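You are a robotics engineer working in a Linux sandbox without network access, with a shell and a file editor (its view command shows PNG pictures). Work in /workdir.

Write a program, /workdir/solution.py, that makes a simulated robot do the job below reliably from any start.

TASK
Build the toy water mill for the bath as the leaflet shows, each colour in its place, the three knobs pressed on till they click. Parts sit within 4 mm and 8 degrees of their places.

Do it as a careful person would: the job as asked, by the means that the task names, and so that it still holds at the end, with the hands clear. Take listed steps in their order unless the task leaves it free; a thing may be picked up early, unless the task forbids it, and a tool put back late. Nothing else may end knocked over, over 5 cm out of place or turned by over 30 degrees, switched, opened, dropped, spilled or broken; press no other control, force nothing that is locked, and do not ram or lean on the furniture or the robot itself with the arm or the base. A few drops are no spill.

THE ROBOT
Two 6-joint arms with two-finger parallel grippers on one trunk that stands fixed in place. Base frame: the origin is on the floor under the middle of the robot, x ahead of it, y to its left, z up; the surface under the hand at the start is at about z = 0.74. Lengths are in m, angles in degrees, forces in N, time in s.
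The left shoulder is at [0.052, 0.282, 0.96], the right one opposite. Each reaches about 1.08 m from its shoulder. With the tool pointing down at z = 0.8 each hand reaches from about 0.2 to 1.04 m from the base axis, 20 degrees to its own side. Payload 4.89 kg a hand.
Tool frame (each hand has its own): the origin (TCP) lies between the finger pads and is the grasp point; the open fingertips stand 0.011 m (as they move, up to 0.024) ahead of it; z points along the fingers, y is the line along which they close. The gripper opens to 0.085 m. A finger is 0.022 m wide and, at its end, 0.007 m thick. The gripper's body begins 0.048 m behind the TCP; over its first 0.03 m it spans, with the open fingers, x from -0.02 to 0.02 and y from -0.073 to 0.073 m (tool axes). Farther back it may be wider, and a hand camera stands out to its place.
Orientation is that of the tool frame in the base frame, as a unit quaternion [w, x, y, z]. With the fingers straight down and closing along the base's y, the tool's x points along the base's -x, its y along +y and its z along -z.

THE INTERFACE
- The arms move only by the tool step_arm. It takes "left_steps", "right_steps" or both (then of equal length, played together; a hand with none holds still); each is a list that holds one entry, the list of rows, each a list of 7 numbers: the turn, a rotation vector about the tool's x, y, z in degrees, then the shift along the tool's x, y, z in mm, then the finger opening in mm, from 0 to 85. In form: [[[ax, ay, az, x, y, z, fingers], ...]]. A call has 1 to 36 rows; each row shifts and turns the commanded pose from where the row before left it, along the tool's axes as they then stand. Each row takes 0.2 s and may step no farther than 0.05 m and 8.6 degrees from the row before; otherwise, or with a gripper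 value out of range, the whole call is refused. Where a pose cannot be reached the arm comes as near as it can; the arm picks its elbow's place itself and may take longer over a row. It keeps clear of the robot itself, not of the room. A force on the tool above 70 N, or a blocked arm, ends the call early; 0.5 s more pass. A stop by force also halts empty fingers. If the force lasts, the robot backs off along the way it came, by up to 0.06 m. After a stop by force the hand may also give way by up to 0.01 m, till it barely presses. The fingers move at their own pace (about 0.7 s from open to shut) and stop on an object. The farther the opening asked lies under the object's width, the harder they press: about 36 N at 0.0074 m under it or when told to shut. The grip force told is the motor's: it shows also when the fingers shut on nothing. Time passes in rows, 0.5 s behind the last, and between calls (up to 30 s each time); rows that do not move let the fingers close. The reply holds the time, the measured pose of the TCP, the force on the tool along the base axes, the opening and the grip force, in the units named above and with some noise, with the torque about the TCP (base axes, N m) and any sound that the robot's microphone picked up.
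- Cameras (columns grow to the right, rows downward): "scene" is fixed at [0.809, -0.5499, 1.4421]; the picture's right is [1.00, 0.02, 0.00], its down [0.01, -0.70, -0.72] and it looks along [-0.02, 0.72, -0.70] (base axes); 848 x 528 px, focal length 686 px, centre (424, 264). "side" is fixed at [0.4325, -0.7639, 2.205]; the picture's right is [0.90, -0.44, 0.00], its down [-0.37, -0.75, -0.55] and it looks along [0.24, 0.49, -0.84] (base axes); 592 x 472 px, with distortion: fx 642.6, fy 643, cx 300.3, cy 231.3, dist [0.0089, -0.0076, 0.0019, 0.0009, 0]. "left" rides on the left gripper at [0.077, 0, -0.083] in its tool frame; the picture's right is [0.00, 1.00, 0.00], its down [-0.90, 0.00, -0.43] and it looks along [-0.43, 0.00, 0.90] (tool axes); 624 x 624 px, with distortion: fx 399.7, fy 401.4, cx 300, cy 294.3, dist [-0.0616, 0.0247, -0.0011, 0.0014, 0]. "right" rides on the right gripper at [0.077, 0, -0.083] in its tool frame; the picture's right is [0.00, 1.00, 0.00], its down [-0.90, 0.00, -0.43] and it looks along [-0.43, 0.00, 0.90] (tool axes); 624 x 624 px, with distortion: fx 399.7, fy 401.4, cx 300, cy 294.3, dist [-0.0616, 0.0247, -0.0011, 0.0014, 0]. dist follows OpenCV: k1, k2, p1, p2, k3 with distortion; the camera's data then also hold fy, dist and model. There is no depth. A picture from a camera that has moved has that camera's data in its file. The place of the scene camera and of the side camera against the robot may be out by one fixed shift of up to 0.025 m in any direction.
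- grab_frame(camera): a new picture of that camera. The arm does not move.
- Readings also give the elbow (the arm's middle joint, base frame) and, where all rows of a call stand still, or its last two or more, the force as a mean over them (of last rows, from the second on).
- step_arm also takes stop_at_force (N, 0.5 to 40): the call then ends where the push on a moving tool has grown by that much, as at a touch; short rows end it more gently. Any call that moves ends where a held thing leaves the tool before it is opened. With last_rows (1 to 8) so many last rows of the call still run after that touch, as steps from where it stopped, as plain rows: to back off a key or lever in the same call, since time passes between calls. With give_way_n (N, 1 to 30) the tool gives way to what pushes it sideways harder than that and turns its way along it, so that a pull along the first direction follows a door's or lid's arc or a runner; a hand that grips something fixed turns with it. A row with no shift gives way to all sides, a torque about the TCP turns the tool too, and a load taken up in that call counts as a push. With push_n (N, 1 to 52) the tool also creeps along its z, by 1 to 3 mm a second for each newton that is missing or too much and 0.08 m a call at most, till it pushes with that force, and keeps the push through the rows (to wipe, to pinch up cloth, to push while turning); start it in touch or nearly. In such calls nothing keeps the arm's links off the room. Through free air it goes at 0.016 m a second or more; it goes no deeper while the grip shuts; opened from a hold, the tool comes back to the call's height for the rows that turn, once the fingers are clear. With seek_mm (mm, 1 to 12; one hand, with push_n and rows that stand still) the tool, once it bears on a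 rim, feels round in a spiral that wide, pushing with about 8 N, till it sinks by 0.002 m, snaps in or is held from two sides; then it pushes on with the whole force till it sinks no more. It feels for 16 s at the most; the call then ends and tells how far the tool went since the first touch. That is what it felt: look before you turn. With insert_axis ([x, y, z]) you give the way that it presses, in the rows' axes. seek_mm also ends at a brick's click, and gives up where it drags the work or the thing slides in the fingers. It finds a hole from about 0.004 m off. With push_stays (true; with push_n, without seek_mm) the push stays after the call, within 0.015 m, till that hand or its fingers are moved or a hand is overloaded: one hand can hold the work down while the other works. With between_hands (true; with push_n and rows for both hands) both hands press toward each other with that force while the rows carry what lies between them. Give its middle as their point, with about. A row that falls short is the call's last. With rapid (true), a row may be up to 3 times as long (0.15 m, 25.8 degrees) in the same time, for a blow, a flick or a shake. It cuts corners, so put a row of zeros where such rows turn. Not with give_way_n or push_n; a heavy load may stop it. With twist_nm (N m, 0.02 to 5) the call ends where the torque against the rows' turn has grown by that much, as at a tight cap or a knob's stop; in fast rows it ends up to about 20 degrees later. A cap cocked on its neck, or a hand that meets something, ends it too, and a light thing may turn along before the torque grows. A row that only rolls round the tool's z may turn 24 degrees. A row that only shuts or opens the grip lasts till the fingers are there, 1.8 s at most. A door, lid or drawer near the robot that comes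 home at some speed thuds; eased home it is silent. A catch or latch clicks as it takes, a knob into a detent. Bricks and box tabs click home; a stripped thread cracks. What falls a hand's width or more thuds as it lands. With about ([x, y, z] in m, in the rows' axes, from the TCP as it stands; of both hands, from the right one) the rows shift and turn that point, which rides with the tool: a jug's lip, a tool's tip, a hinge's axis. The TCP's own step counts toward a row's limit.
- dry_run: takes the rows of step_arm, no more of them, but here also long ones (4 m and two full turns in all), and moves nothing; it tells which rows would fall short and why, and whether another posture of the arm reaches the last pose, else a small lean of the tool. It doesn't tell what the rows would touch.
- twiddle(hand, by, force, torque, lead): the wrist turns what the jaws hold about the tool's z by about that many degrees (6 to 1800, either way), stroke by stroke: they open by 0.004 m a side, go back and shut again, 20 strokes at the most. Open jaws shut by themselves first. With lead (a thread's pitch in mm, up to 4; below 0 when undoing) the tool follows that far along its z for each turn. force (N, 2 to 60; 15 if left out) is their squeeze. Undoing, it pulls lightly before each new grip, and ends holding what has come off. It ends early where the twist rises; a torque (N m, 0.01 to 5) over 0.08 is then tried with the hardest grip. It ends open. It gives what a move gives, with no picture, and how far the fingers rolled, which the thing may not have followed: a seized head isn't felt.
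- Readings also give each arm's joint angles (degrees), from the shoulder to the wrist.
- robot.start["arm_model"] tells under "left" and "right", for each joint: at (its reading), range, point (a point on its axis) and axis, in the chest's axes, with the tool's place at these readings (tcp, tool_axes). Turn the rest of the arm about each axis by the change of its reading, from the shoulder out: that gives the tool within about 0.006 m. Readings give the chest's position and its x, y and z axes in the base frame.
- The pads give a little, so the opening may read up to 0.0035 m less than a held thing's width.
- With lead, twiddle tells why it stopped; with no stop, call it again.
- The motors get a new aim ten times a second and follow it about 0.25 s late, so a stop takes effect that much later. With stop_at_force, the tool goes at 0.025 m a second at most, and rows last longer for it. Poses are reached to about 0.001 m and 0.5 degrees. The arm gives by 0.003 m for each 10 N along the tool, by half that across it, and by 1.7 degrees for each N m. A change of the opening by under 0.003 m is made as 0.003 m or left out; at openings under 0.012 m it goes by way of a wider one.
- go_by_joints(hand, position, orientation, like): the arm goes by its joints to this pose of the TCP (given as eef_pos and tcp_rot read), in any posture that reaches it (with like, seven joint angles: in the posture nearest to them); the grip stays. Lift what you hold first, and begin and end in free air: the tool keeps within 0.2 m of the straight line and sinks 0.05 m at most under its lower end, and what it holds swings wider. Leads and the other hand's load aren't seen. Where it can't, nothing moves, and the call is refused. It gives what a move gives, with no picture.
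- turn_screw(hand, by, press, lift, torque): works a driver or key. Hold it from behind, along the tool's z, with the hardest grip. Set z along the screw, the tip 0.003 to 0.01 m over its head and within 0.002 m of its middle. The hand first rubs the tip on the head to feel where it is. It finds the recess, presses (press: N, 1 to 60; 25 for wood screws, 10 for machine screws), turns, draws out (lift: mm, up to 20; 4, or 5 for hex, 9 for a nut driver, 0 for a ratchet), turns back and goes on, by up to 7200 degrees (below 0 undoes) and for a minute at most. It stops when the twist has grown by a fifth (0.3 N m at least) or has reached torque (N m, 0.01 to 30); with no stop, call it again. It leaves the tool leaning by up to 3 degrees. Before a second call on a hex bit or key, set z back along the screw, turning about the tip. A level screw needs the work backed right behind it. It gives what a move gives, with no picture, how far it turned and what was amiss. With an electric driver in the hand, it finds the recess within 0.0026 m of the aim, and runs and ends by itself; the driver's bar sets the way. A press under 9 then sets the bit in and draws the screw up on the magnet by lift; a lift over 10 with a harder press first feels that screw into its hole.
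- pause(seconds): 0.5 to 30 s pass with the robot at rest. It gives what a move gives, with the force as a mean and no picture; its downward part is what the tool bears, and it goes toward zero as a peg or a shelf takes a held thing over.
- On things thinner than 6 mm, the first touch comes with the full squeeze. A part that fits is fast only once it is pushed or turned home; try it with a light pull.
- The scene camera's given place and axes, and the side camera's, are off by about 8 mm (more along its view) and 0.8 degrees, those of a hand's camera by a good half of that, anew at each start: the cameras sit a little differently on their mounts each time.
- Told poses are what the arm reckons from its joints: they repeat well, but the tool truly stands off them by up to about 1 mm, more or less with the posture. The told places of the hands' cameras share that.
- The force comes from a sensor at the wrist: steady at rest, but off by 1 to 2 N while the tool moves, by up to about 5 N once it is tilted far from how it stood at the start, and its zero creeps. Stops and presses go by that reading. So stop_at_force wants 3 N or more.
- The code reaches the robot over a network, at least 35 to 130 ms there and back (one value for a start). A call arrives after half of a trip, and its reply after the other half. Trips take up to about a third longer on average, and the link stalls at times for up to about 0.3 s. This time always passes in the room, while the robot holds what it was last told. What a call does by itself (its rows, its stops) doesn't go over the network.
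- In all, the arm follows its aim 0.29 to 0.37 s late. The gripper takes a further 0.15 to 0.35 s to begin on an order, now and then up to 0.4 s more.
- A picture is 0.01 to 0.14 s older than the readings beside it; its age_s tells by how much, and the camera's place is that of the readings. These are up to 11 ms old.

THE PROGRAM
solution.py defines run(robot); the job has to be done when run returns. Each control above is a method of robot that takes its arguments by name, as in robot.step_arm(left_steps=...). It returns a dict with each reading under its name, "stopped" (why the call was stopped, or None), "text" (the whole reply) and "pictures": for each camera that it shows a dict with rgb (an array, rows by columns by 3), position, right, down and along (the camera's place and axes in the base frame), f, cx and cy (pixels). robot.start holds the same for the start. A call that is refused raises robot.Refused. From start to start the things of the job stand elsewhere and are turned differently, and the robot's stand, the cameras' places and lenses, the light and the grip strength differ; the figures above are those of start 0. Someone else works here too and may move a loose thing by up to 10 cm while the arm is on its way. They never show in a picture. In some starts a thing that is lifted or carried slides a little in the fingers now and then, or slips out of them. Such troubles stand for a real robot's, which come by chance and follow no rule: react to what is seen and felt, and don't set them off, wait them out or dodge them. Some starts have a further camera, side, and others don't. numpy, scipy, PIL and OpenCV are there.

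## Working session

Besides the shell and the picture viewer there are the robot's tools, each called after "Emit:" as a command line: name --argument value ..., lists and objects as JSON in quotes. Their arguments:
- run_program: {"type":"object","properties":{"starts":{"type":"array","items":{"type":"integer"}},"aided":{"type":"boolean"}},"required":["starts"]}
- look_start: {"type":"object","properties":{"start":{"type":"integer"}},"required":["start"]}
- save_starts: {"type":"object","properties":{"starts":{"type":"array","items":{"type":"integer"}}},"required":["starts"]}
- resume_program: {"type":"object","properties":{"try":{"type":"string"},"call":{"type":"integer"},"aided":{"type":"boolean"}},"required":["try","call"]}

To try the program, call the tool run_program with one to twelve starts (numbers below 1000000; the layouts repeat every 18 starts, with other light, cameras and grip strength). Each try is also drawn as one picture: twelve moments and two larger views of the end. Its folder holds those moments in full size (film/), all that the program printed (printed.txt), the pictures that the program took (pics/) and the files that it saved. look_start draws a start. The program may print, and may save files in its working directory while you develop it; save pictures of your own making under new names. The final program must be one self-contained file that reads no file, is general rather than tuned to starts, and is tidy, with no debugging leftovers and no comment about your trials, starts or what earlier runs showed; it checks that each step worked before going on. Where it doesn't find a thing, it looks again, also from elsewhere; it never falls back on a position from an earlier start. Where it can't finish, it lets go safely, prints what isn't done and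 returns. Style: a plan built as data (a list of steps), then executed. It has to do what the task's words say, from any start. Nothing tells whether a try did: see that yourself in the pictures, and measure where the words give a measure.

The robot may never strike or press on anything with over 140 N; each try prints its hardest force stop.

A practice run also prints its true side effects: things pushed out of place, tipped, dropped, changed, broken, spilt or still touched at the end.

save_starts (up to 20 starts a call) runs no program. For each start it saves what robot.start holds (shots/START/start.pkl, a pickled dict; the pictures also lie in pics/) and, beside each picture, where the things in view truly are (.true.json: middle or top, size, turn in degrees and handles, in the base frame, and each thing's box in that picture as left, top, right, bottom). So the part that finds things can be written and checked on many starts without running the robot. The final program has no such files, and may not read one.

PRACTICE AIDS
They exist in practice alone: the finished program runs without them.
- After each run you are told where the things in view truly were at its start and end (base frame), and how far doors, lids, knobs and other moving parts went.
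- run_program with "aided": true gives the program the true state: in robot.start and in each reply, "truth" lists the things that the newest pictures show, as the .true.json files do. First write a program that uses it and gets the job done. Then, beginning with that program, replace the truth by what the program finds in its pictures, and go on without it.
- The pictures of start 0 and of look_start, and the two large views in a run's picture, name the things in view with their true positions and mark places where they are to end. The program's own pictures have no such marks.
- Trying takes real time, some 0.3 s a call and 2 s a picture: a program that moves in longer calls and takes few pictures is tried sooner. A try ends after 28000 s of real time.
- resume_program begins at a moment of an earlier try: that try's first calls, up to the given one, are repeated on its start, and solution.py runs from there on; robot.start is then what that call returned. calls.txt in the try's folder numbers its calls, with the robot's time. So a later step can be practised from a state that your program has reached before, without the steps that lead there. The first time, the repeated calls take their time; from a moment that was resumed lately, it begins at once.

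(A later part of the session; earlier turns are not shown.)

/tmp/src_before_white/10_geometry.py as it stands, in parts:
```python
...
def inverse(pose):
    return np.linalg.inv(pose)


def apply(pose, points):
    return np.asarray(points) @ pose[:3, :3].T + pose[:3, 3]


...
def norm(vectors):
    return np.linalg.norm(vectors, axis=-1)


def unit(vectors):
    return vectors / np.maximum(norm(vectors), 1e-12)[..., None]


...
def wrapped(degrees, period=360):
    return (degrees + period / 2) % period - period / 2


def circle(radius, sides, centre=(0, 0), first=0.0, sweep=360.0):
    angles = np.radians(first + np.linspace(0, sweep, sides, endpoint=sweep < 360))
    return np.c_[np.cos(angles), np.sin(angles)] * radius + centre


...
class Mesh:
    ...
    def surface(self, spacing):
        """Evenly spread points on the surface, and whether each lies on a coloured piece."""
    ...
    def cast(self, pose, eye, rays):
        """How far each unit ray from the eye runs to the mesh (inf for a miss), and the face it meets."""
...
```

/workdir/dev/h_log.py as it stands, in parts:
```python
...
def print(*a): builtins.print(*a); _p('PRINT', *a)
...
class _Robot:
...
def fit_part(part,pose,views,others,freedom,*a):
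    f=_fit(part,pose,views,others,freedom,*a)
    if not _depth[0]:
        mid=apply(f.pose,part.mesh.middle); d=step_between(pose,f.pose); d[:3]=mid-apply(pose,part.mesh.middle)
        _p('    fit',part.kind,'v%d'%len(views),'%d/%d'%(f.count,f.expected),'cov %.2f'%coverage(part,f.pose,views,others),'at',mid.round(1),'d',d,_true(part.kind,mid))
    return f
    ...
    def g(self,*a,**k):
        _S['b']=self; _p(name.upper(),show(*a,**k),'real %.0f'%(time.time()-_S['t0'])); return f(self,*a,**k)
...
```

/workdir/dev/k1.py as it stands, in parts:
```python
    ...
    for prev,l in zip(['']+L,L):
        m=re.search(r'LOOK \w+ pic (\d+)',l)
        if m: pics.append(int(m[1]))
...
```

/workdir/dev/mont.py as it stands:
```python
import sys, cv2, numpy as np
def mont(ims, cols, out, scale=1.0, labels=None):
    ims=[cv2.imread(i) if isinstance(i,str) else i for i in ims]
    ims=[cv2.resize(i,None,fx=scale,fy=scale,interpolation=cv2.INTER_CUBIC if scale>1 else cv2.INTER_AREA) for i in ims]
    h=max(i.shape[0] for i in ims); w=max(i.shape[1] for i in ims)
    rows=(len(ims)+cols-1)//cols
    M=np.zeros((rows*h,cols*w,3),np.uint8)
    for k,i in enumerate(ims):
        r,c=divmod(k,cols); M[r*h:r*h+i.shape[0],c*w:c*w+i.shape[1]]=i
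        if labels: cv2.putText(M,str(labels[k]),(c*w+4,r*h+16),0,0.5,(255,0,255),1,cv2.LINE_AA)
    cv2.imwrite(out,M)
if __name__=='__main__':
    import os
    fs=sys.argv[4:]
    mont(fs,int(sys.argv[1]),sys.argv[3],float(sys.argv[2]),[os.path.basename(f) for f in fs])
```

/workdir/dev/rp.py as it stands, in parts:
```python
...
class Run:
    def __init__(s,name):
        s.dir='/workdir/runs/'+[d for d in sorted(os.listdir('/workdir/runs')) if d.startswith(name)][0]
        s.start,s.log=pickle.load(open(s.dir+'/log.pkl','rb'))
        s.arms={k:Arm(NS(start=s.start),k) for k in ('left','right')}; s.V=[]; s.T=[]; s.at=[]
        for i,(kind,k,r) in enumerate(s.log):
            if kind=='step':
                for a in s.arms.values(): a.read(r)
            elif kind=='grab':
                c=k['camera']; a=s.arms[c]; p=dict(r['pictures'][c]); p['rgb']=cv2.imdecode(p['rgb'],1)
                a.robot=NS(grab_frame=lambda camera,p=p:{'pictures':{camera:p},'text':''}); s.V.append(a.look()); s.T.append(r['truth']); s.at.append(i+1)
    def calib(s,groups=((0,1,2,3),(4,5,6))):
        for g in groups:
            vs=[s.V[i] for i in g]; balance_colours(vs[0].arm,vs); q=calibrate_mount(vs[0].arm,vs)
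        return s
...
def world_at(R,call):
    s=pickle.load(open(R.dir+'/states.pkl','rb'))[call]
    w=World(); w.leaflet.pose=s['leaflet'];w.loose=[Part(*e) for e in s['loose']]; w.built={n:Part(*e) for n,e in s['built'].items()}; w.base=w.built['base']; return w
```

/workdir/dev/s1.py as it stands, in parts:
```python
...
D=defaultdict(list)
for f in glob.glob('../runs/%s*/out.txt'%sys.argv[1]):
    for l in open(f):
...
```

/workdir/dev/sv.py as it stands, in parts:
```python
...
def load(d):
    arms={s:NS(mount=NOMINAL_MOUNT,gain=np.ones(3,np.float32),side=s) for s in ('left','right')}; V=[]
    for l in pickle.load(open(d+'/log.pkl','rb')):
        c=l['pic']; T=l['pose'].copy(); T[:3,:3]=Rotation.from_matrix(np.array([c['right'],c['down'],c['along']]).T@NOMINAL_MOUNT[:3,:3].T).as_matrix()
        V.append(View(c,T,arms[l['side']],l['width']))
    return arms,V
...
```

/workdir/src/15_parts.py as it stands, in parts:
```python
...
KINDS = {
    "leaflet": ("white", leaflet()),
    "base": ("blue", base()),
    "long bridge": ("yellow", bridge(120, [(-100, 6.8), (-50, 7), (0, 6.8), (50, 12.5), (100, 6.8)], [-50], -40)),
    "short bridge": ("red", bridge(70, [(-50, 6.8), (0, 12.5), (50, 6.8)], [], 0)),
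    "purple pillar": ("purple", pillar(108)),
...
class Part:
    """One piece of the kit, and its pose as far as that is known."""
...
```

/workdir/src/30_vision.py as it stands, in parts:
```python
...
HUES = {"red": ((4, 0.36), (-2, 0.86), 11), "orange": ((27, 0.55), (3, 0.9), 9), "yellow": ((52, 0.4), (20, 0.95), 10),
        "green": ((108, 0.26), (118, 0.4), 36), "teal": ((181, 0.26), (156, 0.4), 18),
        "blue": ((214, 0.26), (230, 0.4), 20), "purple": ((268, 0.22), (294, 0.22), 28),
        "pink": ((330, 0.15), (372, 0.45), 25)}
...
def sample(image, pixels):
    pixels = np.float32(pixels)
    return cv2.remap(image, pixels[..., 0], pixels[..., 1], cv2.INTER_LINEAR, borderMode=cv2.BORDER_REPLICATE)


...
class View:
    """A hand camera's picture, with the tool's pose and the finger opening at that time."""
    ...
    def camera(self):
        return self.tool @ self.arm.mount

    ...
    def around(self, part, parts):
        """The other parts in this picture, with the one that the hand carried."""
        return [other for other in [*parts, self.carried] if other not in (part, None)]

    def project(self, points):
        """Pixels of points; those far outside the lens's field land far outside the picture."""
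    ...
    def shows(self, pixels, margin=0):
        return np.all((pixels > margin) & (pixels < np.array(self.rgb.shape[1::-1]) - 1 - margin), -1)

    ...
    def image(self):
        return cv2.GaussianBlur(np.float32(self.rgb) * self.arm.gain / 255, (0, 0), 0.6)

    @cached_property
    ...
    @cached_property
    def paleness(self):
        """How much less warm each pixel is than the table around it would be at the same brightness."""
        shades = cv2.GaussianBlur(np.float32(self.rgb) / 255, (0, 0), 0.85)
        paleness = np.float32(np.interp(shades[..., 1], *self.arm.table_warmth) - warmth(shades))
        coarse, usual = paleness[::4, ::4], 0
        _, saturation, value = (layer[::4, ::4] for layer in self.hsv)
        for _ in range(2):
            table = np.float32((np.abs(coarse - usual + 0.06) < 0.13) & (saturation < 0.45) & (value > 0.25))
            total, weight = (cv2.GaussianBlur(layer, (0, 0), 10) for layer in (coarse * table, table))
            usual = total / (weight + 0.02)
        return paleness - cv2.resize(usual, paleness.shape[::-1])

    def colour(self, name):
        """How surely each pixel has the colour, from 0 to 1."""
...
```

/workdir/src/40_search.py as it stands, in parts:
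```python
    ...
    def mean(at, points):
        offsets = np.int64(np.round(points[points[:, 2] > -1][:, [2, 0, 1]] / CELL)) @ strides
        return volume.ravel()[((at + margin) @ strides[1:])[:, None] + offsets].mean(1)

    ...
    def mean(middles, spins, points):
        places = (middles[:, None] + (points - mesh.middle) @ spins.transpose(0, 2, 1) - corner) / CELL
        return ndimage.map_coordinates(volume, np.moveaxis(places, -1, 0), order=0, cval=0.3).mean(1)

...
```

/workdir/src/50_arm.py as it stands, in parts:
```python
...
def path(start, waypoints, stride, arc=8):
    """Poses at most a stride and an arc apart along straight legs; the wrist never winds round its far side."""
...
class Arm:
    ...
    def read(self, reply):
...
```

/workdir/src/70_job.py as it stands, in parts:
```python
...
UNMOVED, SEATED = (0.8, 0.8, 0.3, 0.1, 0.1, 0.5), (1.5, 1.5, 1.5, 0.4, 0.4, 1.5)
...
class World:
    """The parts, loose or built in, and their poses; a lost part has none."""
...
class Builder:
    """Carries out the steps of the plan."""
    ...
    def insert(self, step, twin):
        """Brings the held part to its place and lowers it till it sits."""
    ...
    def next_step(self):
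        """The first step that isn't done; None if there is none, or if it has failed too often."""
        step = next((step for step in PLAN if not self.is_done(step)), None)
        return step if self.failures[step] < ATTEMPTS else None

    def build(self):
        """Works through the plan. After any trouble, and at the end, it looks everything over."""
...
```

```bash
cd /workdir/dev; cat lib.py sv.py w4.py; cat ../runs/018_start36/printed.txt; cat > c1.py <<'E'
from rp import *
import glob,re
# per view and part: raw rgb pixels of the part and the gain, for colour statistics
out=[]
names=[os.path.basename(d) for d in sorted(glob.glob('../runs/01[1-7]_*'))]
for nm in names[int(sys.argv[1])::2]:
    try: R=Run(nm)
    except Exception as e: print(nm,e); continue
    R.calib(); st=pickle.load(open(R.dir+'/states.pkl','rb')); calls=sorted(st)
    lines=open(R.dir+'/out.txt').read()
    for c in calls:
        w=world_at(R,c)
        idx=[i for i,a in enumerate(R.at) if a>c][:2]
        if c==calls[0]: idx=list(range(7))+idx
        if 'FORCED' in lines and c>0:
            first=lines.index('FORCED')
            n=int(re.findall(r'#(\d+)',lines[:first])[-1])
            if c>n-8: break
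        for i in idx:
            v=R.V[i]; raw=cv2.GaussianBlur(np.float32(v.rgb)/255,(0,0),0.85)
            for p in w.known:
                if p.kind=='leaflet': continue
                points,col=p.mesh.surface(3); points=apply(p.pose,points[col]); eye,px=v.camera[:3,3],v.project(points); ins=v.shows(px,2)
                if ins.sum()<30: continue
                rays,depth=unit(points[ins]-eye),norm(points[ins]-eye)
                free=p.mesh.cast(p.pose,eye,rays)[0]>depth-0.5
                for mesh,place in v.hand+[(o.mesh,o.pose) for o in w.known if o is not p]:
                    free[free]=mesh.cast(place,eye,rays[free])[0]>depth[free]+0.5
                if free.sum()<30: continue
                q=px[ins][free]; q=q[np.random.permutation(len(q))[:200]]
                out.append((nm,v.arm.side,i,p.kind,float(depth.mean()),sample(raw,q[None])[0],v.arm.gain))
            v.maps={}
            for k in ('image','hsv','paleness'): v.__dict__.pop(k,None)
    print(nm,len(out),flush=True)
pickle.dump(out,open('/tmp/col%s.pkl'%sys.argv[1],'wb'))
E
(OMP_NUM_THREADS=1 timeout 560 python3 c1.py 0 > /tmp/c0.txt 2>&1 & OMP_NUM_THREADS=1 timeout 560 python3 c1.py 1 > /tmp/c1.txt 2>&1; wait); tail -3 /tmp/c0.txt /tmp/c1.txt
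```

```text
import glob, os
_D=os.path.dirname(os.path.abspath(__file__))
for _f in sorted(glob.glob(_D+'/../src/*.py')): exec(compile(open(_f).read(),_f,'exec'),globals())
np.set_printoptions(precision=2,suppress=True,linewidth=200)
from lib import *
import pickle,json,time,sys
from types import SimpleNamespace as NS
from mont import mont
NAMES={'water mill base':'base','long mill bridge':'long bridge','short mill bridge':'short bridge','mill spinner':'spinner','mill sieve':'sieve','toy buoy':'buoy'}
def kind_of(n): return NAMES.get(n) or n.replace(' mill','').replace(' paddle','')
def truth_of(start):
    T={}
    for f in ('scene','side','left','right'):
        try: th=json.load(open('../shots/%d/pics/000_%s.true.json'%(start%18,f)))['things']
        except FileNotFoundError: continue
        for t in th:
            k=kind_of(t['name']); e=(np.array(t['centre'])*1000,t['yaw'])
            if all(norm(e[0]-o[0])>5 for o in T.get(k,[])): T.setdefault(k,[]).append(e)
    return T
def load(d):
    arms={s:NS(mount=NOMINAL_MOUNT,gain=np.ones(3,np.float32),side=s) for s in ('left','right')}; V=[]
    for l in pickle.load(open(d+'/log.pkl','rb')):
        c=l['pic']; T=l['pose'].copy(); T[:3,:3]=Rotation.from_matrix(np.array([c['right'],c['down'],c['along']]).T@NOMINAL_MOUNT[:3,:3].T).as_matrix()
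        V.append(View(c,T,arms[l['side']],l['width']))
    return arms,V
if __name__=='__main__':
  for n in map(int,sys.argv[1:]):
    arms,V=load('../runs/006_start%d'%n); T=truth_of(n); t=time.time()
    for s,a in arms.items():
        vs=[v for v in V if v.arm is a]; balance_colours(a,vs); calibrate_mount(a,vs); print(n,s,a.gain,step_between(NOMINAL_MOUNT,a.mount))
    print('t %.1f'%(time.time()-t)); known=[]
    for kind in KINDS:
      for _ in range(max(1,sum(s.kind==kind for s in PLAN))):
        p=Part(kind); t=time.time(); G=guesses(p,V,known,p.shape.rests[:1]); t1=time.time()
        F=[fit_part(p,g,V,known,ON_TABLE,(6,4,2.5)) for _,g in G[:3]]
        p.pose=F[0].pose; known.append(p)
        e=min((p.middle-c for c,y in T.get(kind,[(p.middle,0)])),key=norm)[:2]
        print('%-14s'%kind,e,' | '.join('%.2f %.2f %d'%(s,f.support,f.count) for (s,_),f in zip(G,F)),'t %.1f %.1f'%(t1-t,time.time()-t1))
    for it in range(3):
        for s,a in arms.items(): calibrate_mount(a,[v for v in V if v.arm is a],known)
        for p in known: p.pose=fit_part(p,p.pose,V,known,ON_TABLE,(2.5,)).pose
        print([step_between(NOMINAL_MOUNT,a.mount) for a in arms.values()])
from rp import *
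S={e['n']:e for e in pickle.load(open('/tmp/surveys.pkl','rb'))}
def oldwhite(v):
    hue, saturation, value = v.hsv
    tint = saturation / (0.138 + np.exp(-4 * value))
    coarse, usual = tint[::4, ::4], 0.7
    beige = (np.abs(hue[::4, ::4] - 42) < 22) & (coarse < 1.5) & (value[::4, ::4] > 0.25)
    for _ in range(2):
        table = np.float32(beige & (coarse > 0.65 * usual))
        total, weight = (cv2.GaussianBlur(layer, (0, 0), 10) for layer in (coarse * table, table))
        usual = (total + 0.02) / (weight + 0.02)
    return ramp(tint / cv2.resize(usual, tint.shape[::-1]), 0.8, 0.55) * ramp(value, 0.2, 0.35)
def prep(e):
    V=e['views']
    for g in (V[:4],V[4:]): balance_colours(g[0].arm,g)
    return V
if __name__=='__main__':
  ims=[]
  for a in sys.argv[1:]:
    n,i=map(int,a.split(':')); v=prep(S[n])[i]
    ims+=[np.ascontiguousarray(v.rgb[...,::-1])]+[cv2.cvtColor(np.uint8(255*m),cv2.COLOR_GRAY2BGR) for m in (oldwhite(v),v.colour('white'))]
  mont(ims,6,'/workdir/view/a.png',0.5)
begin [([0.851, 0.247, 0.882], 0), ([0.851, 0.148, 0.909], 0)]
233.0 [0.8477, 0.1515, 0.9279] [-0.5, 0.1, -1.3] [([0.851, 0.247, 0.882], 0), ([0.851, 0.148, 0.903], 0)]
234.0 [0.8479, 0.1512, 0.92] [-0.2, -0.3, -0.6] [([0.851, 0.247, 0.883], 0), ([0.851, 0.148, 0.895], 0)]
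234.5 [0.8478, 0.1511, 0.9128] [0.0, -0.6, -0.7] [([0.891, 0.37, 0.751], 90), ([0.851, 0.148, 0.888], 0)]
234.10 [0.8481, 0.1513, 0.9075] [0.2, -0.7, 3.0] [([0.894, 0.371, 0.751], 90), ([0.852, 0.148, 0.883], 0)]
234.15 [0.8481, 0.1513, 0.9075] [0.2, -0.6, 3.2] [([0.894, 0.371, 0.751], 90), ([0.852, 0.148, 0.883], 0)]
235.0 [0.8482, 0.1516, 0.9043] [-0.1, -0.1, -0.5] [([0.894, 0.371, 0.751], 90), ([0.852, 0.147, 0.883], 0)]
236.0 [0.8476, 0.1515, 0.9395] [-0.1, 0.3, -0.6] [([0.894, 0.371, 0.751], 90), ([0.852, 0.147, 0.883], 0)]
236.5 [0.8475, 0.1516, 0.9743] [0.3, -0.2, -0.9] [([0.894, 0.371, 0.751], 90), ([0.852, 0.147, 0.883], 0)]tail: option used in invalid context -- 3
```

```bash
cd /workdir/dev; tail -n 2 /tmp/c0.txt; tail -n 2 /tmp/c1.txt; cat > c2.py <<'E'
from lib import *
import pickle,sys
from collections import defaultdict
D=pickle.load(open('/tmp/col0.pkl','rb'))+pickle.load(open('/tmp/col1.pkl','rb'))
def lin(raw,g): return raw*g
def hp(raw,g): return 1-(1-np.minimum(raw,0.999))**g
def view_of(img):
    v=View.__new__(View); v.maps={}; v.hsv=cv2.split(cv2.cvtColor(np.float32(img[None]),cv2.COLOR_RGB2HSV)); return v
if __name__=='__main__':
  G=np.array([d[6] for d in D]); print(np.percentile(G,[0,10,50,90,100],axis=0))
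  by=defaultdict(list)
  for d in D:
    c=KINDS[d[3]][0]
    if c=='white': continue
    by[c].append((view_of(lin(d[5],d[6])).colour(c).mean(),d))
  for c,ds in by.items():
    cov=np.array([x for x,_ in ds]); print(c,len(ds),'cov pct 1,3,10,50',np.percentile(cov,[1,3,10,50]).round(2))
    bad=defaultdict(int)
    for x,d in ds:
        if 0.12<x<0.75: bad[d[0][4:]+d[1][0]]+=1
    print('   ',sorted(bad.items(),key=lambda e:-e[1])[:8])
E
python3 c2.py
```

```text
017_start40 4782
017_start42 5149
017_start41 4567
017_start43 4857
[[0.84 0.83 0.83]
 [0.94 0.95 1.01]
 [1.07 1.12 1.25]
 [1.2  1.27 1.44]
 [1.27 1.31 1.47]]
blue 1802 cov pct 1,3,10,50 [0.52 0.67 0.8  0.94]
    [('start10l', 7), ('start29l', 6), ('start14l', 5), ('start20l', 5), ('start15l', 5), ('start24l', 5), ('start4l', 4), ('start6l', 4)]
yellow 1065 cov pct 1,3,10,50 [0.5  0.62 0.8  0.95]
    [('start20l', 17), ('start42l', 6), ('start9l', 5), ('start19l', 4), ('start36l', 4), ('start4l', 3), ('start39l', 3), ('start2l', 2)]
red 1844 cov pct 1,3,10,50 [0.28 0.5  0.65 0.86]
    [('start10l', 41), ('start36l', 36), ('start14l', 30), ('start20l', 21), ('start12l', 15), ('start42l', 14), ('start9l', 13), ('start43l', 13)]
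purple 680 cov pct 1,3,10,50 [0.23 0.38 0.53 0.7 ]
    [('start14l', 31), ('start20l', 25), ('start4l', 24), ('start2l', 24), ('start10l', 22), ('start36l', 21), ('start42l', 16), ('start15l', 16)]
orange 1158 cov pct 1,3,10,50 [0.34 0.51 0.62 0.8 ]
    [('start36l', 48), ('start10l', 39), ('start14l', 31), ('start42l', 20), ('start20l', 15), ('start4l', 14), ('start9l', 14), ('start2l', 13)]
green 1444 cov pct 1,3,10,50 [0.21 0.63 0.76 0.9 ]
    [('start20l', 17), ('start10l', 8), ('start12l', 8), ('start40l', 6), ('start5l', 6), ('start37l', 5), ('start9l', 5), ('start14r', 4)]
pink 372 cov pct 1,3,10,50 [0.57 0.7  0.78 0.89]
    [('start14l', 3), ('start9l', 3), ('start12l', 2), ('start4l', 2), ('start6l', 2), ('start40l', 2), ('start36l', 2), ('start6r', 1)]
teal 408 cov pct 1,3,10,50 [0.19 0.3  0.46 0.72]
    [('start20l', 20), ('start10l', 16), ('start36l', 12), ('start12l', 9), ('start11l', 9), ('start29l', 8), ('start9l', 8), ('start39l', 7)]
```

```bash
cd /workdir/dev; cat > c3.py <<'E'
from c2 import *
for d in D:
    if d[0]=='017_start20' and d[3]=='long bridge' and d[1]=='left':
        raw=d[5]; v=view_of(lin(raw,d[6])); c=v.colour('yellow')[0]
        if c.mean()<0.8:
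            m=c<0.3; print(d[2],'%.2f'%c.mean(),'raw',np.median(raw[m],0),'g',d[6],'hsv',[round(float(np.median(x[0][m])),2) for x in v.hsv], 'good raw',np.median(raw[~m],0))
# pixel scatter in highlights
cols=['red','pink','purple','orange','yellow','green','teal','blue']
bgr=dict(red=(0,0,255),pink=(200,120,255),purple=(200,0,130),orange=(0,140,255),yellow=(0,200,200),green=(0,160,0),teal=(160,160,0),blue=(255,60,0),white=(120,120,120))
img=np.full((1000,1500,3),255,np.uint8)
for d in D:
    c=KINDS[d[3]][0]
    if c=='white': continue
    v=view_of(lin(d[5],d[6])); a=np.stack([x[0] for x in v.hsv],1)
    if v.colour(c).mean()<0.12: continue
    for k,(lo,hi) in enumerate([(0.55,0.75),(0.75,0.88),(0.88,1.0),(1.0,2)]):
        m=(a[:,2]>=lo)&(a[:,2]<hi)
        if m.sum()<25: continue
        h=np.median(wrapped(a[m,0]-HUES[c][0][0]))+HUES[c][0][0]; s=np.median(a[m,1])
        cv2.circle(img,(int(((h+150)%360)*4),int(k*250+245-s*240)),2,bgr[c],-1)
for h in range(0,360,10):
    x=int(((h+150)%360)*4); cv2.line(img,(x,0),(x,999),(230,230,230) if h%30 else (180,180,180),1)
    if h%30==0: cv2.putText(img,str(h),(x,12),0,.4,(0,0,0))
for k in range(4):
    for s in np.arange(0,1,.2): y=int(k*250+245-s*240); cv2.line(img,(0,y),(1499,y),(220,220,220) if s else (0,0,0),1)
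cv2.imwrite('/workdir/view/a.png',img)
E
python3 c3.py
```

```text
13 0.57 raw [1.   0.95 0.65] g [1.07 1.17 1.36] hsv [74.72, 0.21, 1.11] good raw [0.74 0.58 0.15]
37 0.57 raw [1.   0.95 0.38] g [1.07 1.17 1.36] hsv [64.58, 0.54, 1.11] good raw [0.83 0.65 0.18]
38 0.62 raw [1.   0.95 0.37] g [1.07 1.17 1.36] hsv [64.74, 0.55, 1.11] good raw [0.83 0.69 0.26]
48 0.69 raw [1.   0.95 0.36] g [1.07 1.17 1.36] hsv [64.64, 0.56, 1.11] good raw [0.86 0.71 0.2 ]
49 0.56 raw [0.99 0.95 0.37] g [1.07 1.17 1.36] hsv [65.31, 0.54, 1.12] good raw [0.85 0.7  0.24]
62 0.55 raw [1.   0.98 0.39] g [1.07 1.17 1.36] hsv [68.41, 0.54, 1.15] good raw [0.85 0.69 0.21]
63 0.50 raw [1.   0.96 0.38] g [1.07 1.17 1.36] hsv [66.63, 0.54, 1.13] good raw [0.85 0.67 0.23]
81 0.56 raw [1.   0.97 0.37] g [1.07 1.17 1.36] hsv [67.51, 0.56, 1.14] good raw [0.9  0.74 0.22]
82 0.72 raw [1.   0.93 0.37] g [1.07 1.17 1.36] hsv [63.18, 0.54, 1.1] good raw [0.87 0.72 0.28]
119 0.65 raw [0.34 0.27 0.26] g [1.07 1.17 1.36] hsv [168.13, 0.42, 0.43] good raw [0.52 0.36 0.09]
```

View /workdir/view/a.png

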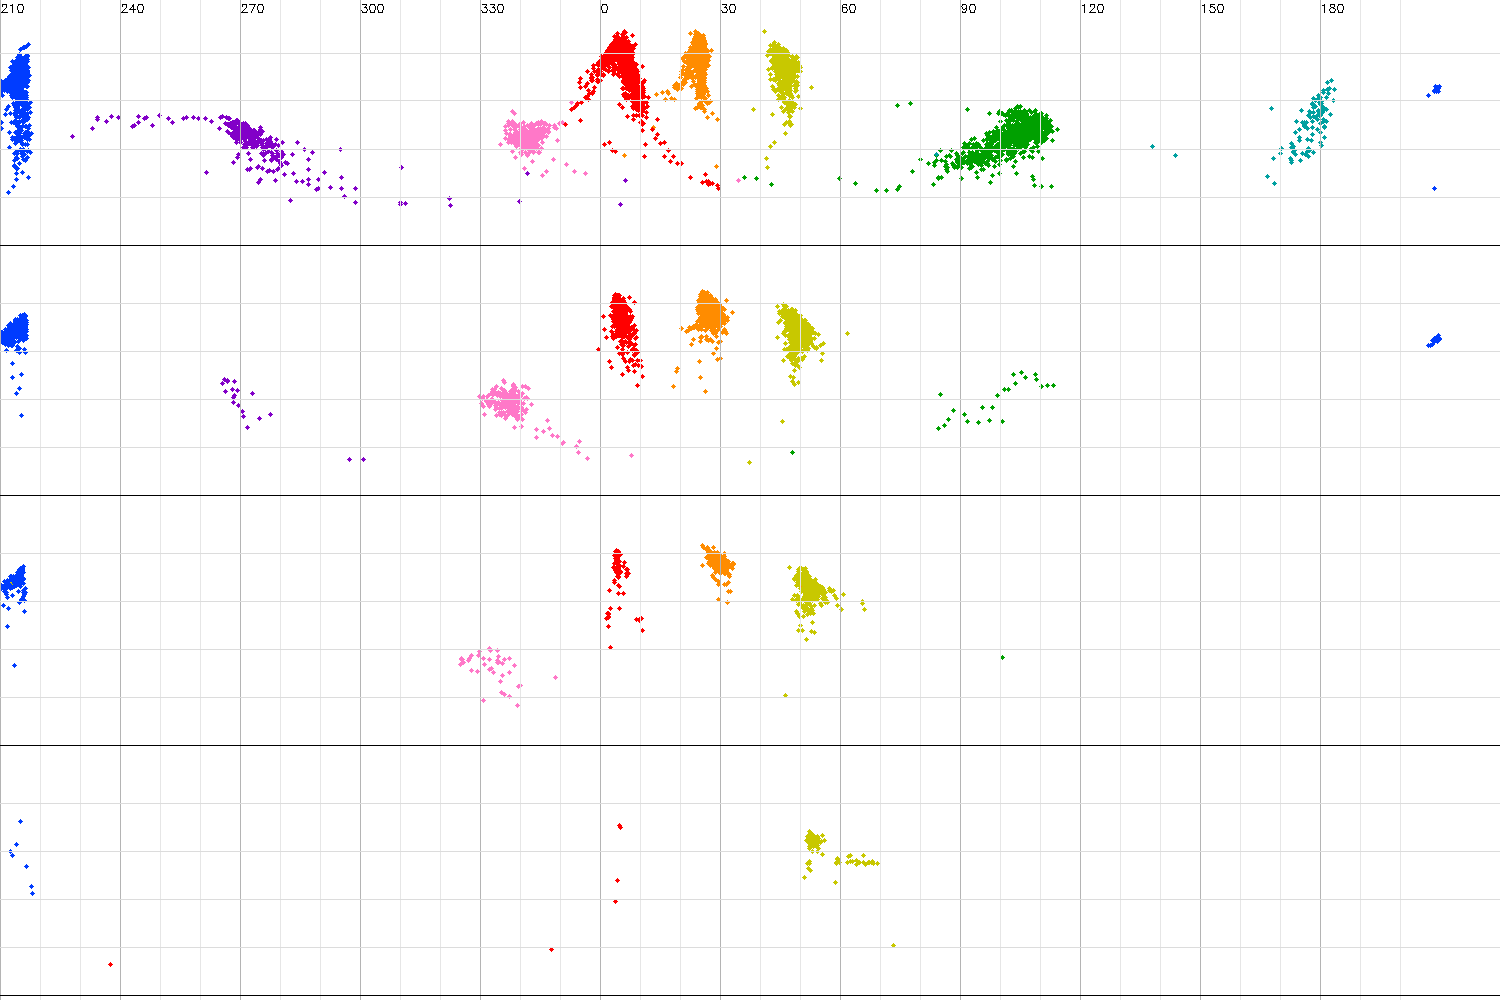

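```bash
cd /workdir/dev; cat > c4.py <<'E'
from c2 import *
def clip(raw,g): return np.minimum(raw*g,g.min())
by=defaultdict(list)
for d in D:
    c=KINDS[d[3]][0]
    if c=='white': continue
    by[c].append((view_of(lin(d[5],d[6])).colour(c).mean(),view_of(clip(d[5],d[6])).colour(c).mean()))
for c,ds in by.items():
    x=np.array(ds); print(c,np.percentile(x[:,0],[1,3,10,50]).round(2),np.percentile(x[:,1],[1,3,10,50]).round(2),'worst change',(x[:,1]-x[:,0]).min().round(2),'best',(x[:,1]-x[:,0]).max().round(2))
E
python3 c4.py
python3 - <<'E'
import sys; sys.path.insert(0,'/workdir/dev'); from ed import *
sub('30_vision',[("""        return cv2.GaussianBlur(np.float32(self.rgb) * self.arm.gain / 255, (0, 0), 0.6)
""","""        \"\"\"The balanced picture. All channels end at one ceiling, so that glare takes on no false hue.\"\"\"
        gain = self.arm.gain
        return cv2.GaussianBlur(np.minimum(np.float32(self.rgb) * gain / 255, gain.min()), (0, 0), 0.6)
""")])
E
cd ..; python3 dev/summ.py 017
```

```text
blue [0.52 0.67 0.8  0.94] [0.52 0.67 0.8  0.94] worst change -0.02 best 0.0
yellow [0.5  0.62 0.8  0.95] [0.53 0.71 0.82 0.95] worst change -0.12 best 0.36
red [0.28 0.5  0.65 0.86] [0.28 0.5  0.65 0.86] worst change -0.0 best 0.0
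purple [0.23 0.38 0.53 0.7 ] [0.23 0.38 0.53 0.7 ] worst change 0.0 best 0.0
orange [0.34 0.51 0.62 0.8 ] [0.34 0.51 0.62 0.8 ] worst change -0.01 best 0.0
green [0.21 0.63 0.76 0.9 ] [0.21 0.63 0.76 0.9 ] worst change 0.0 best 0.0
pink [0.57 0.7  0.78 0.89] [0.57 0.7  0.78 0.89] worst change 0.0 best 0.0
teal [0.19 0.3  0.46 0.72] [0.19 0.3  0.46 0.72] worst change 0.0 best 0.0
017_start20 rwhe:0.0 ywhe:0.3 buo:-0.1 lopil:-0.5 mopil:-0.2 ppil:-0.1 
   !Trouble: the long bridge isn't where it was
   
   !Trouble: the long bridge isn't where it was
   
   !Trouble: the long bridge isn't where it was
   
   !Trouble: the long bridge isn't where it was
   lbri:-0.7 pwhe:0.2 spi:-0.2 sfun:-1.3 rkno:2.2 <snap> lgpil:-0.1 mgpil:0.2 sbri:0.0 lwkno:1.4 <snap> mwkno:1.2 <snap> lfun:-1.7 sie:0.3
017_start36 rwhe:0.0 ywhe:0.2 buo:0.0 lopil:-0.4 mopil:-0.3 ppil:-0.2 lbri:-0.2 [put] pwhe:[slid -2.22 -0.34],0.1 spi:-0.1 sfun:0.3 rkno:2.1 <snap> lgpil:0.3 mgpil:-0.2 sbri:-0.4 lwkno:-1.9 <thud> 
   !Trouble: the left white knob isn't seen at its place
   [put] [put] lgpil:50.1,34.2,16.1,0.3 
   !Trouble: the short bridge isn't where it was
   MAKE_WAY SHOVE <thud> 
   !Trouble: the green pillar couldn't be grasped as it lay
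   MAKE_WAY SHOVE 
   !Trouble: the green pillar couldn't be grasped as it lay
   MAKE_WAY SHOVE 
   !Trouble: the green pillar couldn't be grasped as it lay
   MAKE_WAY SHOVE 
   !Trouble: the green pillar couldn't be grasped as it lay
   MAKE_WAY SHOVE 
   !Trouble: the green pillar couldn't be grasped as it lay
   MAKE_WAY SHOVE 
   !Trouble: the green pillar couldn't be grasped as it lay
   MAKE_WAY SHOVE 
   !Trouble: the green pillar couldn't be grasped as it lay
   MAKE_WAY SHOVE 
   !Trouble: the green pillar couldn't be grasped as it lay
   MAKE_WAY SHOVE 
   !Trouble: the green pillar couldn't be grasped as it lay
   MAKE_WAY SHOVE 
   !Trouble: the green pillar couldn't be grasped as it lay
   
   !Not done: middle green pillar, short bridge, left white knob, middle white knob, large fun
  
017_start37 rwhe:-0.6 ywhe:-0.8 buo:-0.3 lopil:0.0 mopil:0.1 ppil:-0.6 lbri:-0.6 [put] [slid -6.43 0.09] pwhe:-0.6 spi:-0.5 sfun:-0.3 rkno:1.6 <snap> lgpil:-0.5 mgpil:0.2 sbri:-0.8 lwkno:1.7 <snap> mwkno:1.6 <snap> lfun:-0.5 sie:0.2
017_start39 rwhe:-0.4 ywhe:-0.1 buo:-0.1 lopil:0.1 mopil:-0.8 ppil:-0.3 lbri:-0.5 [put] pwhe:-0.5 spi:-0.5 sfun:0.2 rkno:1.6 <snap> lgpil:-0.1 mgpil:-0.3 sbri:-0.4 lwkno:1.7 <snap> mwkno:1.7 <snap> lfun:-0.2 sie:0.1
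017_start40 rwhe:0.4 ywhe:0.5 buo:0.2 lopil:-0.2 mopil:-0.3 ppil:-0.1 lbri:-0.1 [put] pwhe:0.2 spi:-0.2 sfun:0.2 rkno:2.3 <snap> lgpil:0.2 mgpil:0.1 
   !Trouble: the left hand met something on its way down
   sbri:0.1 lwkno:1.7 <snap> mwkno:1.7 <snap> lfun:0.4 sie:0.5
017_start41 rwhe:0.2 ywhe:0.1 buo:-0.8 lopil:-0.4 mopil:-0.6 ppil:-0.3 lbri:0.0 [put] pwhe:0.1 spi:-0.2 sfun:0.2 rkno:1.9 <snap> lgpil:0.0 mgpil:0.0 sbri:-0.2 lwkno:1.4 <snap> mwkno:1.6 <snap> lfun:0.1 sie:0.4
017_start42 rwhe:-0.2 ywhe:-0.1 buo:0.1 lopil:-0.1 mopil:-0.6 ppil:-0.3 lbri 
   !Trouble: the long bridge slipped out of the fingers
   MAKE_WAY SHOVE 
   !Trouble: the long bridge couldn't be grasped as it lay
   
   !Trouble: no long bridge is found
   MAKE_WAY SHOVE 
   !Trouble: the long bridge couldn't be grasped as it lay
   lbri:-0.6 pwhe:[slid -1.81 -3.04],0.0 spi:-0.5 sfun:0.3 rkno:2.4 <snap> lgpil:-0.1 mgpil:-0.5 sbri 
   !Trouble: the short bridge slipped out of the fingers
   sbri:0.0 lwkno:[slid -10.2 0.73] 
   !Trouble: the left white knob isn't seen over its place
   [put] lwkno:1.7 <snap> mwkno:1.7 <snap> lfun 
   !Trouble: the large funnel isn't seen over its place
   [put] lfun 
   !Trouble: the large funnel slipped out of the fingers
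   lfun:0.5 sie:0.4
017_start43 
   !Trouble: the red wheel isn't between the fingers
   rwhe:-0.2 ywhe:-0.1 buo:0.0 lopil:12.6,-0.8 mopil:-0.6 ppil:0.2 lbri:-0.5 [put] pwhe:-0.5 spi:-0.5 sfun:0.0 rkno:1.6 <snap> lgpil:0.1 mgpil:-0.6 sbri:-0.5 lwkno:1.7 <snap> mwkno:1.6 <snap> lfun:-0.3 sie:0.3
```

```bash
cd /workdir/dev; cat > replay.py <<'E'
# replays a logged run's replies to the present program (stops where the calls diverge)
from rp import *
class End(BaseException): pass
class Fake:
    class Refused(Exception): pass
    def __init__(s,name):
        s.dir='/workdir/runs/'+name; s.start,s.log=pickle.load(open(s.dir+'/log.pkl','rb')); s.i=0; s.pic=-1
    def next(s,kind,key):
        if s.i>=len(s.log): raise End('end')
        k,args,r=s.log[s.i]
        if k!=kind or not key(args): raise End('diverged at %d'%s.i)
        s.i+=1; return r
    def step_arm(s,**k): return s.next('step',lambda a:set(a)==set(k))
    def grab_frame(s,camera):
        r=s.next('grab',lambda a:a['camera']==camera); p=dict(r['pictures'][camera]); p['rgb']=cv2.imdecode(p['rgb'],1); s.pic+=1
        return {'pictures':{camera:p},'text':''}
def replay(name):
    f=Fake(name); replay.robot=f; b=replay.builder=Builder(f)
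    try: b.build(); print(name,'finished',f.i,len(f.log),flush=True)
    except End as e: print(name,e,len(f.log),flush=True)
E
cat > r1.py <<'E'
from replay import *
rows=[]
_look=Builder.look
def look(self,arm):
    v=_look(self,arm); self.last=v; return v
Builder.look=look
_fb=World.follow_base
def fb(self,views):
    _fb(self,views)
    if len(views)>1: return
    who=sys._getframe(1).f_code.co_name
    for n,p in self.built.items():
        if n=='base': continue
        f=fit_part(p,p.pose,views,self.known,UNMOVED,(4,2.5))
        # visible share and coverage
        view=views[0]; points,col=p.mesh.surface(max(3,round(p.mesh.radius/9))); points=apply(p.pose,points[col]); eye,px=view.camera[:3,3],view.project(points); ins=view.shows(px,2)
        rays,depth=unit(points[ins]-eye),norm(points[ins]-eye); free=p.mesh.cast(p.pose,eye,rays)[0]>depth-0.5
        for mesh,place in view.hand+[(o.mesh,o.pose) for o in view.around(p,self.known)]: free[free]=mesh.cast(place,eye,rays[free])[0]>depth[free]+0.5
        cov=sample(view.colour(p.colour),px[ins][free][None])[0].mean() if free.sum() else -1
        rows.append((replay.robot.dir.split('/')[-1],replay.robot.pic,who,replay.builder.next_step().name if replay.builder.next_step() else '',n,f.count,f.expected,free.sum()/len(points),cov))
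World.follow_base=fb
for nm in sys.argv[2:]:
    t=time.time(); replay(nm); print('%.0f s'%(time.time()-t),flush=True)
    pickle.dump(rows,open('/tmp/r1_%s.pkl'%sys.argv[1],'wb'))
E
export OMP_NUM_THREADS=1 OPENBLAS_NUM_THREADS=1
(python3 r1.py a 017_start36 017_start37 017_start39 017_start40 015_start18 015_start19 015_start21 > /tmp/ra.txt 2>&1 & python3 r1.py b 017_start41 017_start42 017_start43 017_start20 015_start24 015_start29 015_start34 > /tmp/rb.txt 2>&1; wait) & sleep 420; cat /tmp/ra.txt /tmp/rb.txt
```

```text
Trouble: the left hand was stopped on its way
017_start36 diverged at 71 618
30 s
Trouble: the left hand was stopped on its way
017_start37 diverged at 48 334
22 s
017_start39 diverged at 169 345
42 s
Trouble: the left hand was stopped on its way
017_start40 diverged at 65 373
21 s
Trouble: the left hand was stopped on its way
015_start18 diverged at 253 338
53 s
Trouble: the left hand was stopped on its way
015_start19 diverged at 18 358
16 s
015_start21 diverged at 65 334
22 s
017_start41 diverged at 82 336
32 s
Trouble: the left hand was stopped on its way
017_start42 diverged at 65 684
23 s
Trouble: the red wheel isn't between the fingers
Trouble: the left hand was stopped on its way
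017_start43 diverged at 75 379
35 s
Trouble: the left hand was stopped on its way
017_start20 diverged at 65 452
22 s
Trouble: the spinner isn't between the fingers
Trouble: the left hand was stopped on its way
015_start24 diverged at 273 387
60 s
Trouble: the left hand was stopped on its way
015_start29 diverged at 108 364
27 s
Trouble: the left hand was stopped on its way
015_start34 diverged at 253 336
50 s
```

```bash
cd /workdir/dev; cat > r2.py <<'E'
from rp import *
import re,glob
rows=[]
def stats(p,view,known):
    f=fit_part(p,p.pose,[view],known,UNMOVED,(4,2.5))
    points,col=p.mesh.surface(max(3,round(p.mesh.radius/9))); points=apply(p.pose,points[col]); eye,px=view.camera[:3,3],view.project(points); ins=view.shows(px,2)
    rays,depth=unit(points[ins]-eye),norm(points[ins]-eye); free=p.mesh.cast(p.pose,eye,rays)[0]>depth-0.5
    for mesh,place in view.hand+[(o.mesh,o.pose) for o in view.around(p,known)]: free[free]=mesh.cast(place,eye,rays[free])[0]>depth[free]+0.5
    cov=sample(view.colour(p.colour),px[ins][free][None])[0].mean() if free.sum() else -1
    return f.count,f.expected,free.sum()/len(points),cov
names=[os.path.basename(d) for d in sorted(glob.glob('../runs/01[157]_*'))]
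for nm in names[int(sys.argv[1])::2]:
    R=Run(nm).calib(); st=pickle.load(open(R.dir+'/states.pkl','rb')); calls=sorted(st); txt=open(R.dir+'/out.txt').read()
    if 'FORCED' in txt: continue
    blocks={int(m.group(2)):(m.group(1),m.group(3)) for m in re.finditer(r'PERFORM (.*?) call (\d+)(.*?)(?=PERFORM|\Z)',txt,re.S)}
    for c,c2 in zip(calls,calls[1:]):
        name,b=blocks[c]
        if 'Trouble' in b or 'INSERT' not in b: continue
        w=world_at(R,c2); ins=b[b.index('INSERT'):]; pre,post=ins.split('RELEASE')
        held=[int(x) for x in re.findall(r'LOOK \w+ pic (\d+)',pre)]; after=[int(x) for x in re.findall(r'LOOK \w+ pic (\d+)',post)]
        rel=int(re.findall(r'#(\d+) t',pre)[-1]); a=R.V[held[0]].arm; a.read(R.log[rel-1][2]); part=w.built[name]; hold=inverse(a.pose)@part.pose
        for i in held+after:
            v=R.V[i]; known=w.known
            if i in held: v.carried=Part(part.kind,v.tool@hold); known=[k for k in known if k is not part]
            who='hover' if i==held[0] else 'low' if i in held else 'check' if i==after[0] else 'press'
            for n,p in w.built.items():
                if n!='base' and p in known: rows.append((nm,i,who,name,n,*stats(p,v,known)))
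            v.maps={}
            for k in ('image','hsv','paleness'): v.__dict__.pop(k,None)
    print(nm,len(rows),flush=True); pickle.dump(rows,open('/tmp/r2_%s.pkl'%sys.argv[1],'wb'))
E
export OMP_NUM_THREADS=1 OPENBLAS_NUM_THREADS=1
(timeout 560 python3 r2.py 0 > /tmp/ra.txt 2>&1 & timeout 560 python3 r2.py 1 > /tmp/rb.txt 2>&1; wait); cat /tmp/ra.txt /tmp/rb.txt
```

```text
Traceback (most recent call last):
  File "/workdir/dev/r2.py", line 19, in <module>
    w=world_at(R,c2); ins=b[b.index('INSERT'):]; pre,post=ins.split('RELEASE')
                                                 ^^^^^^^^
ValueError: not enough values to unpack (expected 2, got 1)
011_start11 467
011_start2 518
011_start5 985
011_start9 1452
015_start19 1915
015_start24 2382
015_start34 2849
017_start36 3220
017_start39 3687
017_start41 4154
017_start43 4624
```

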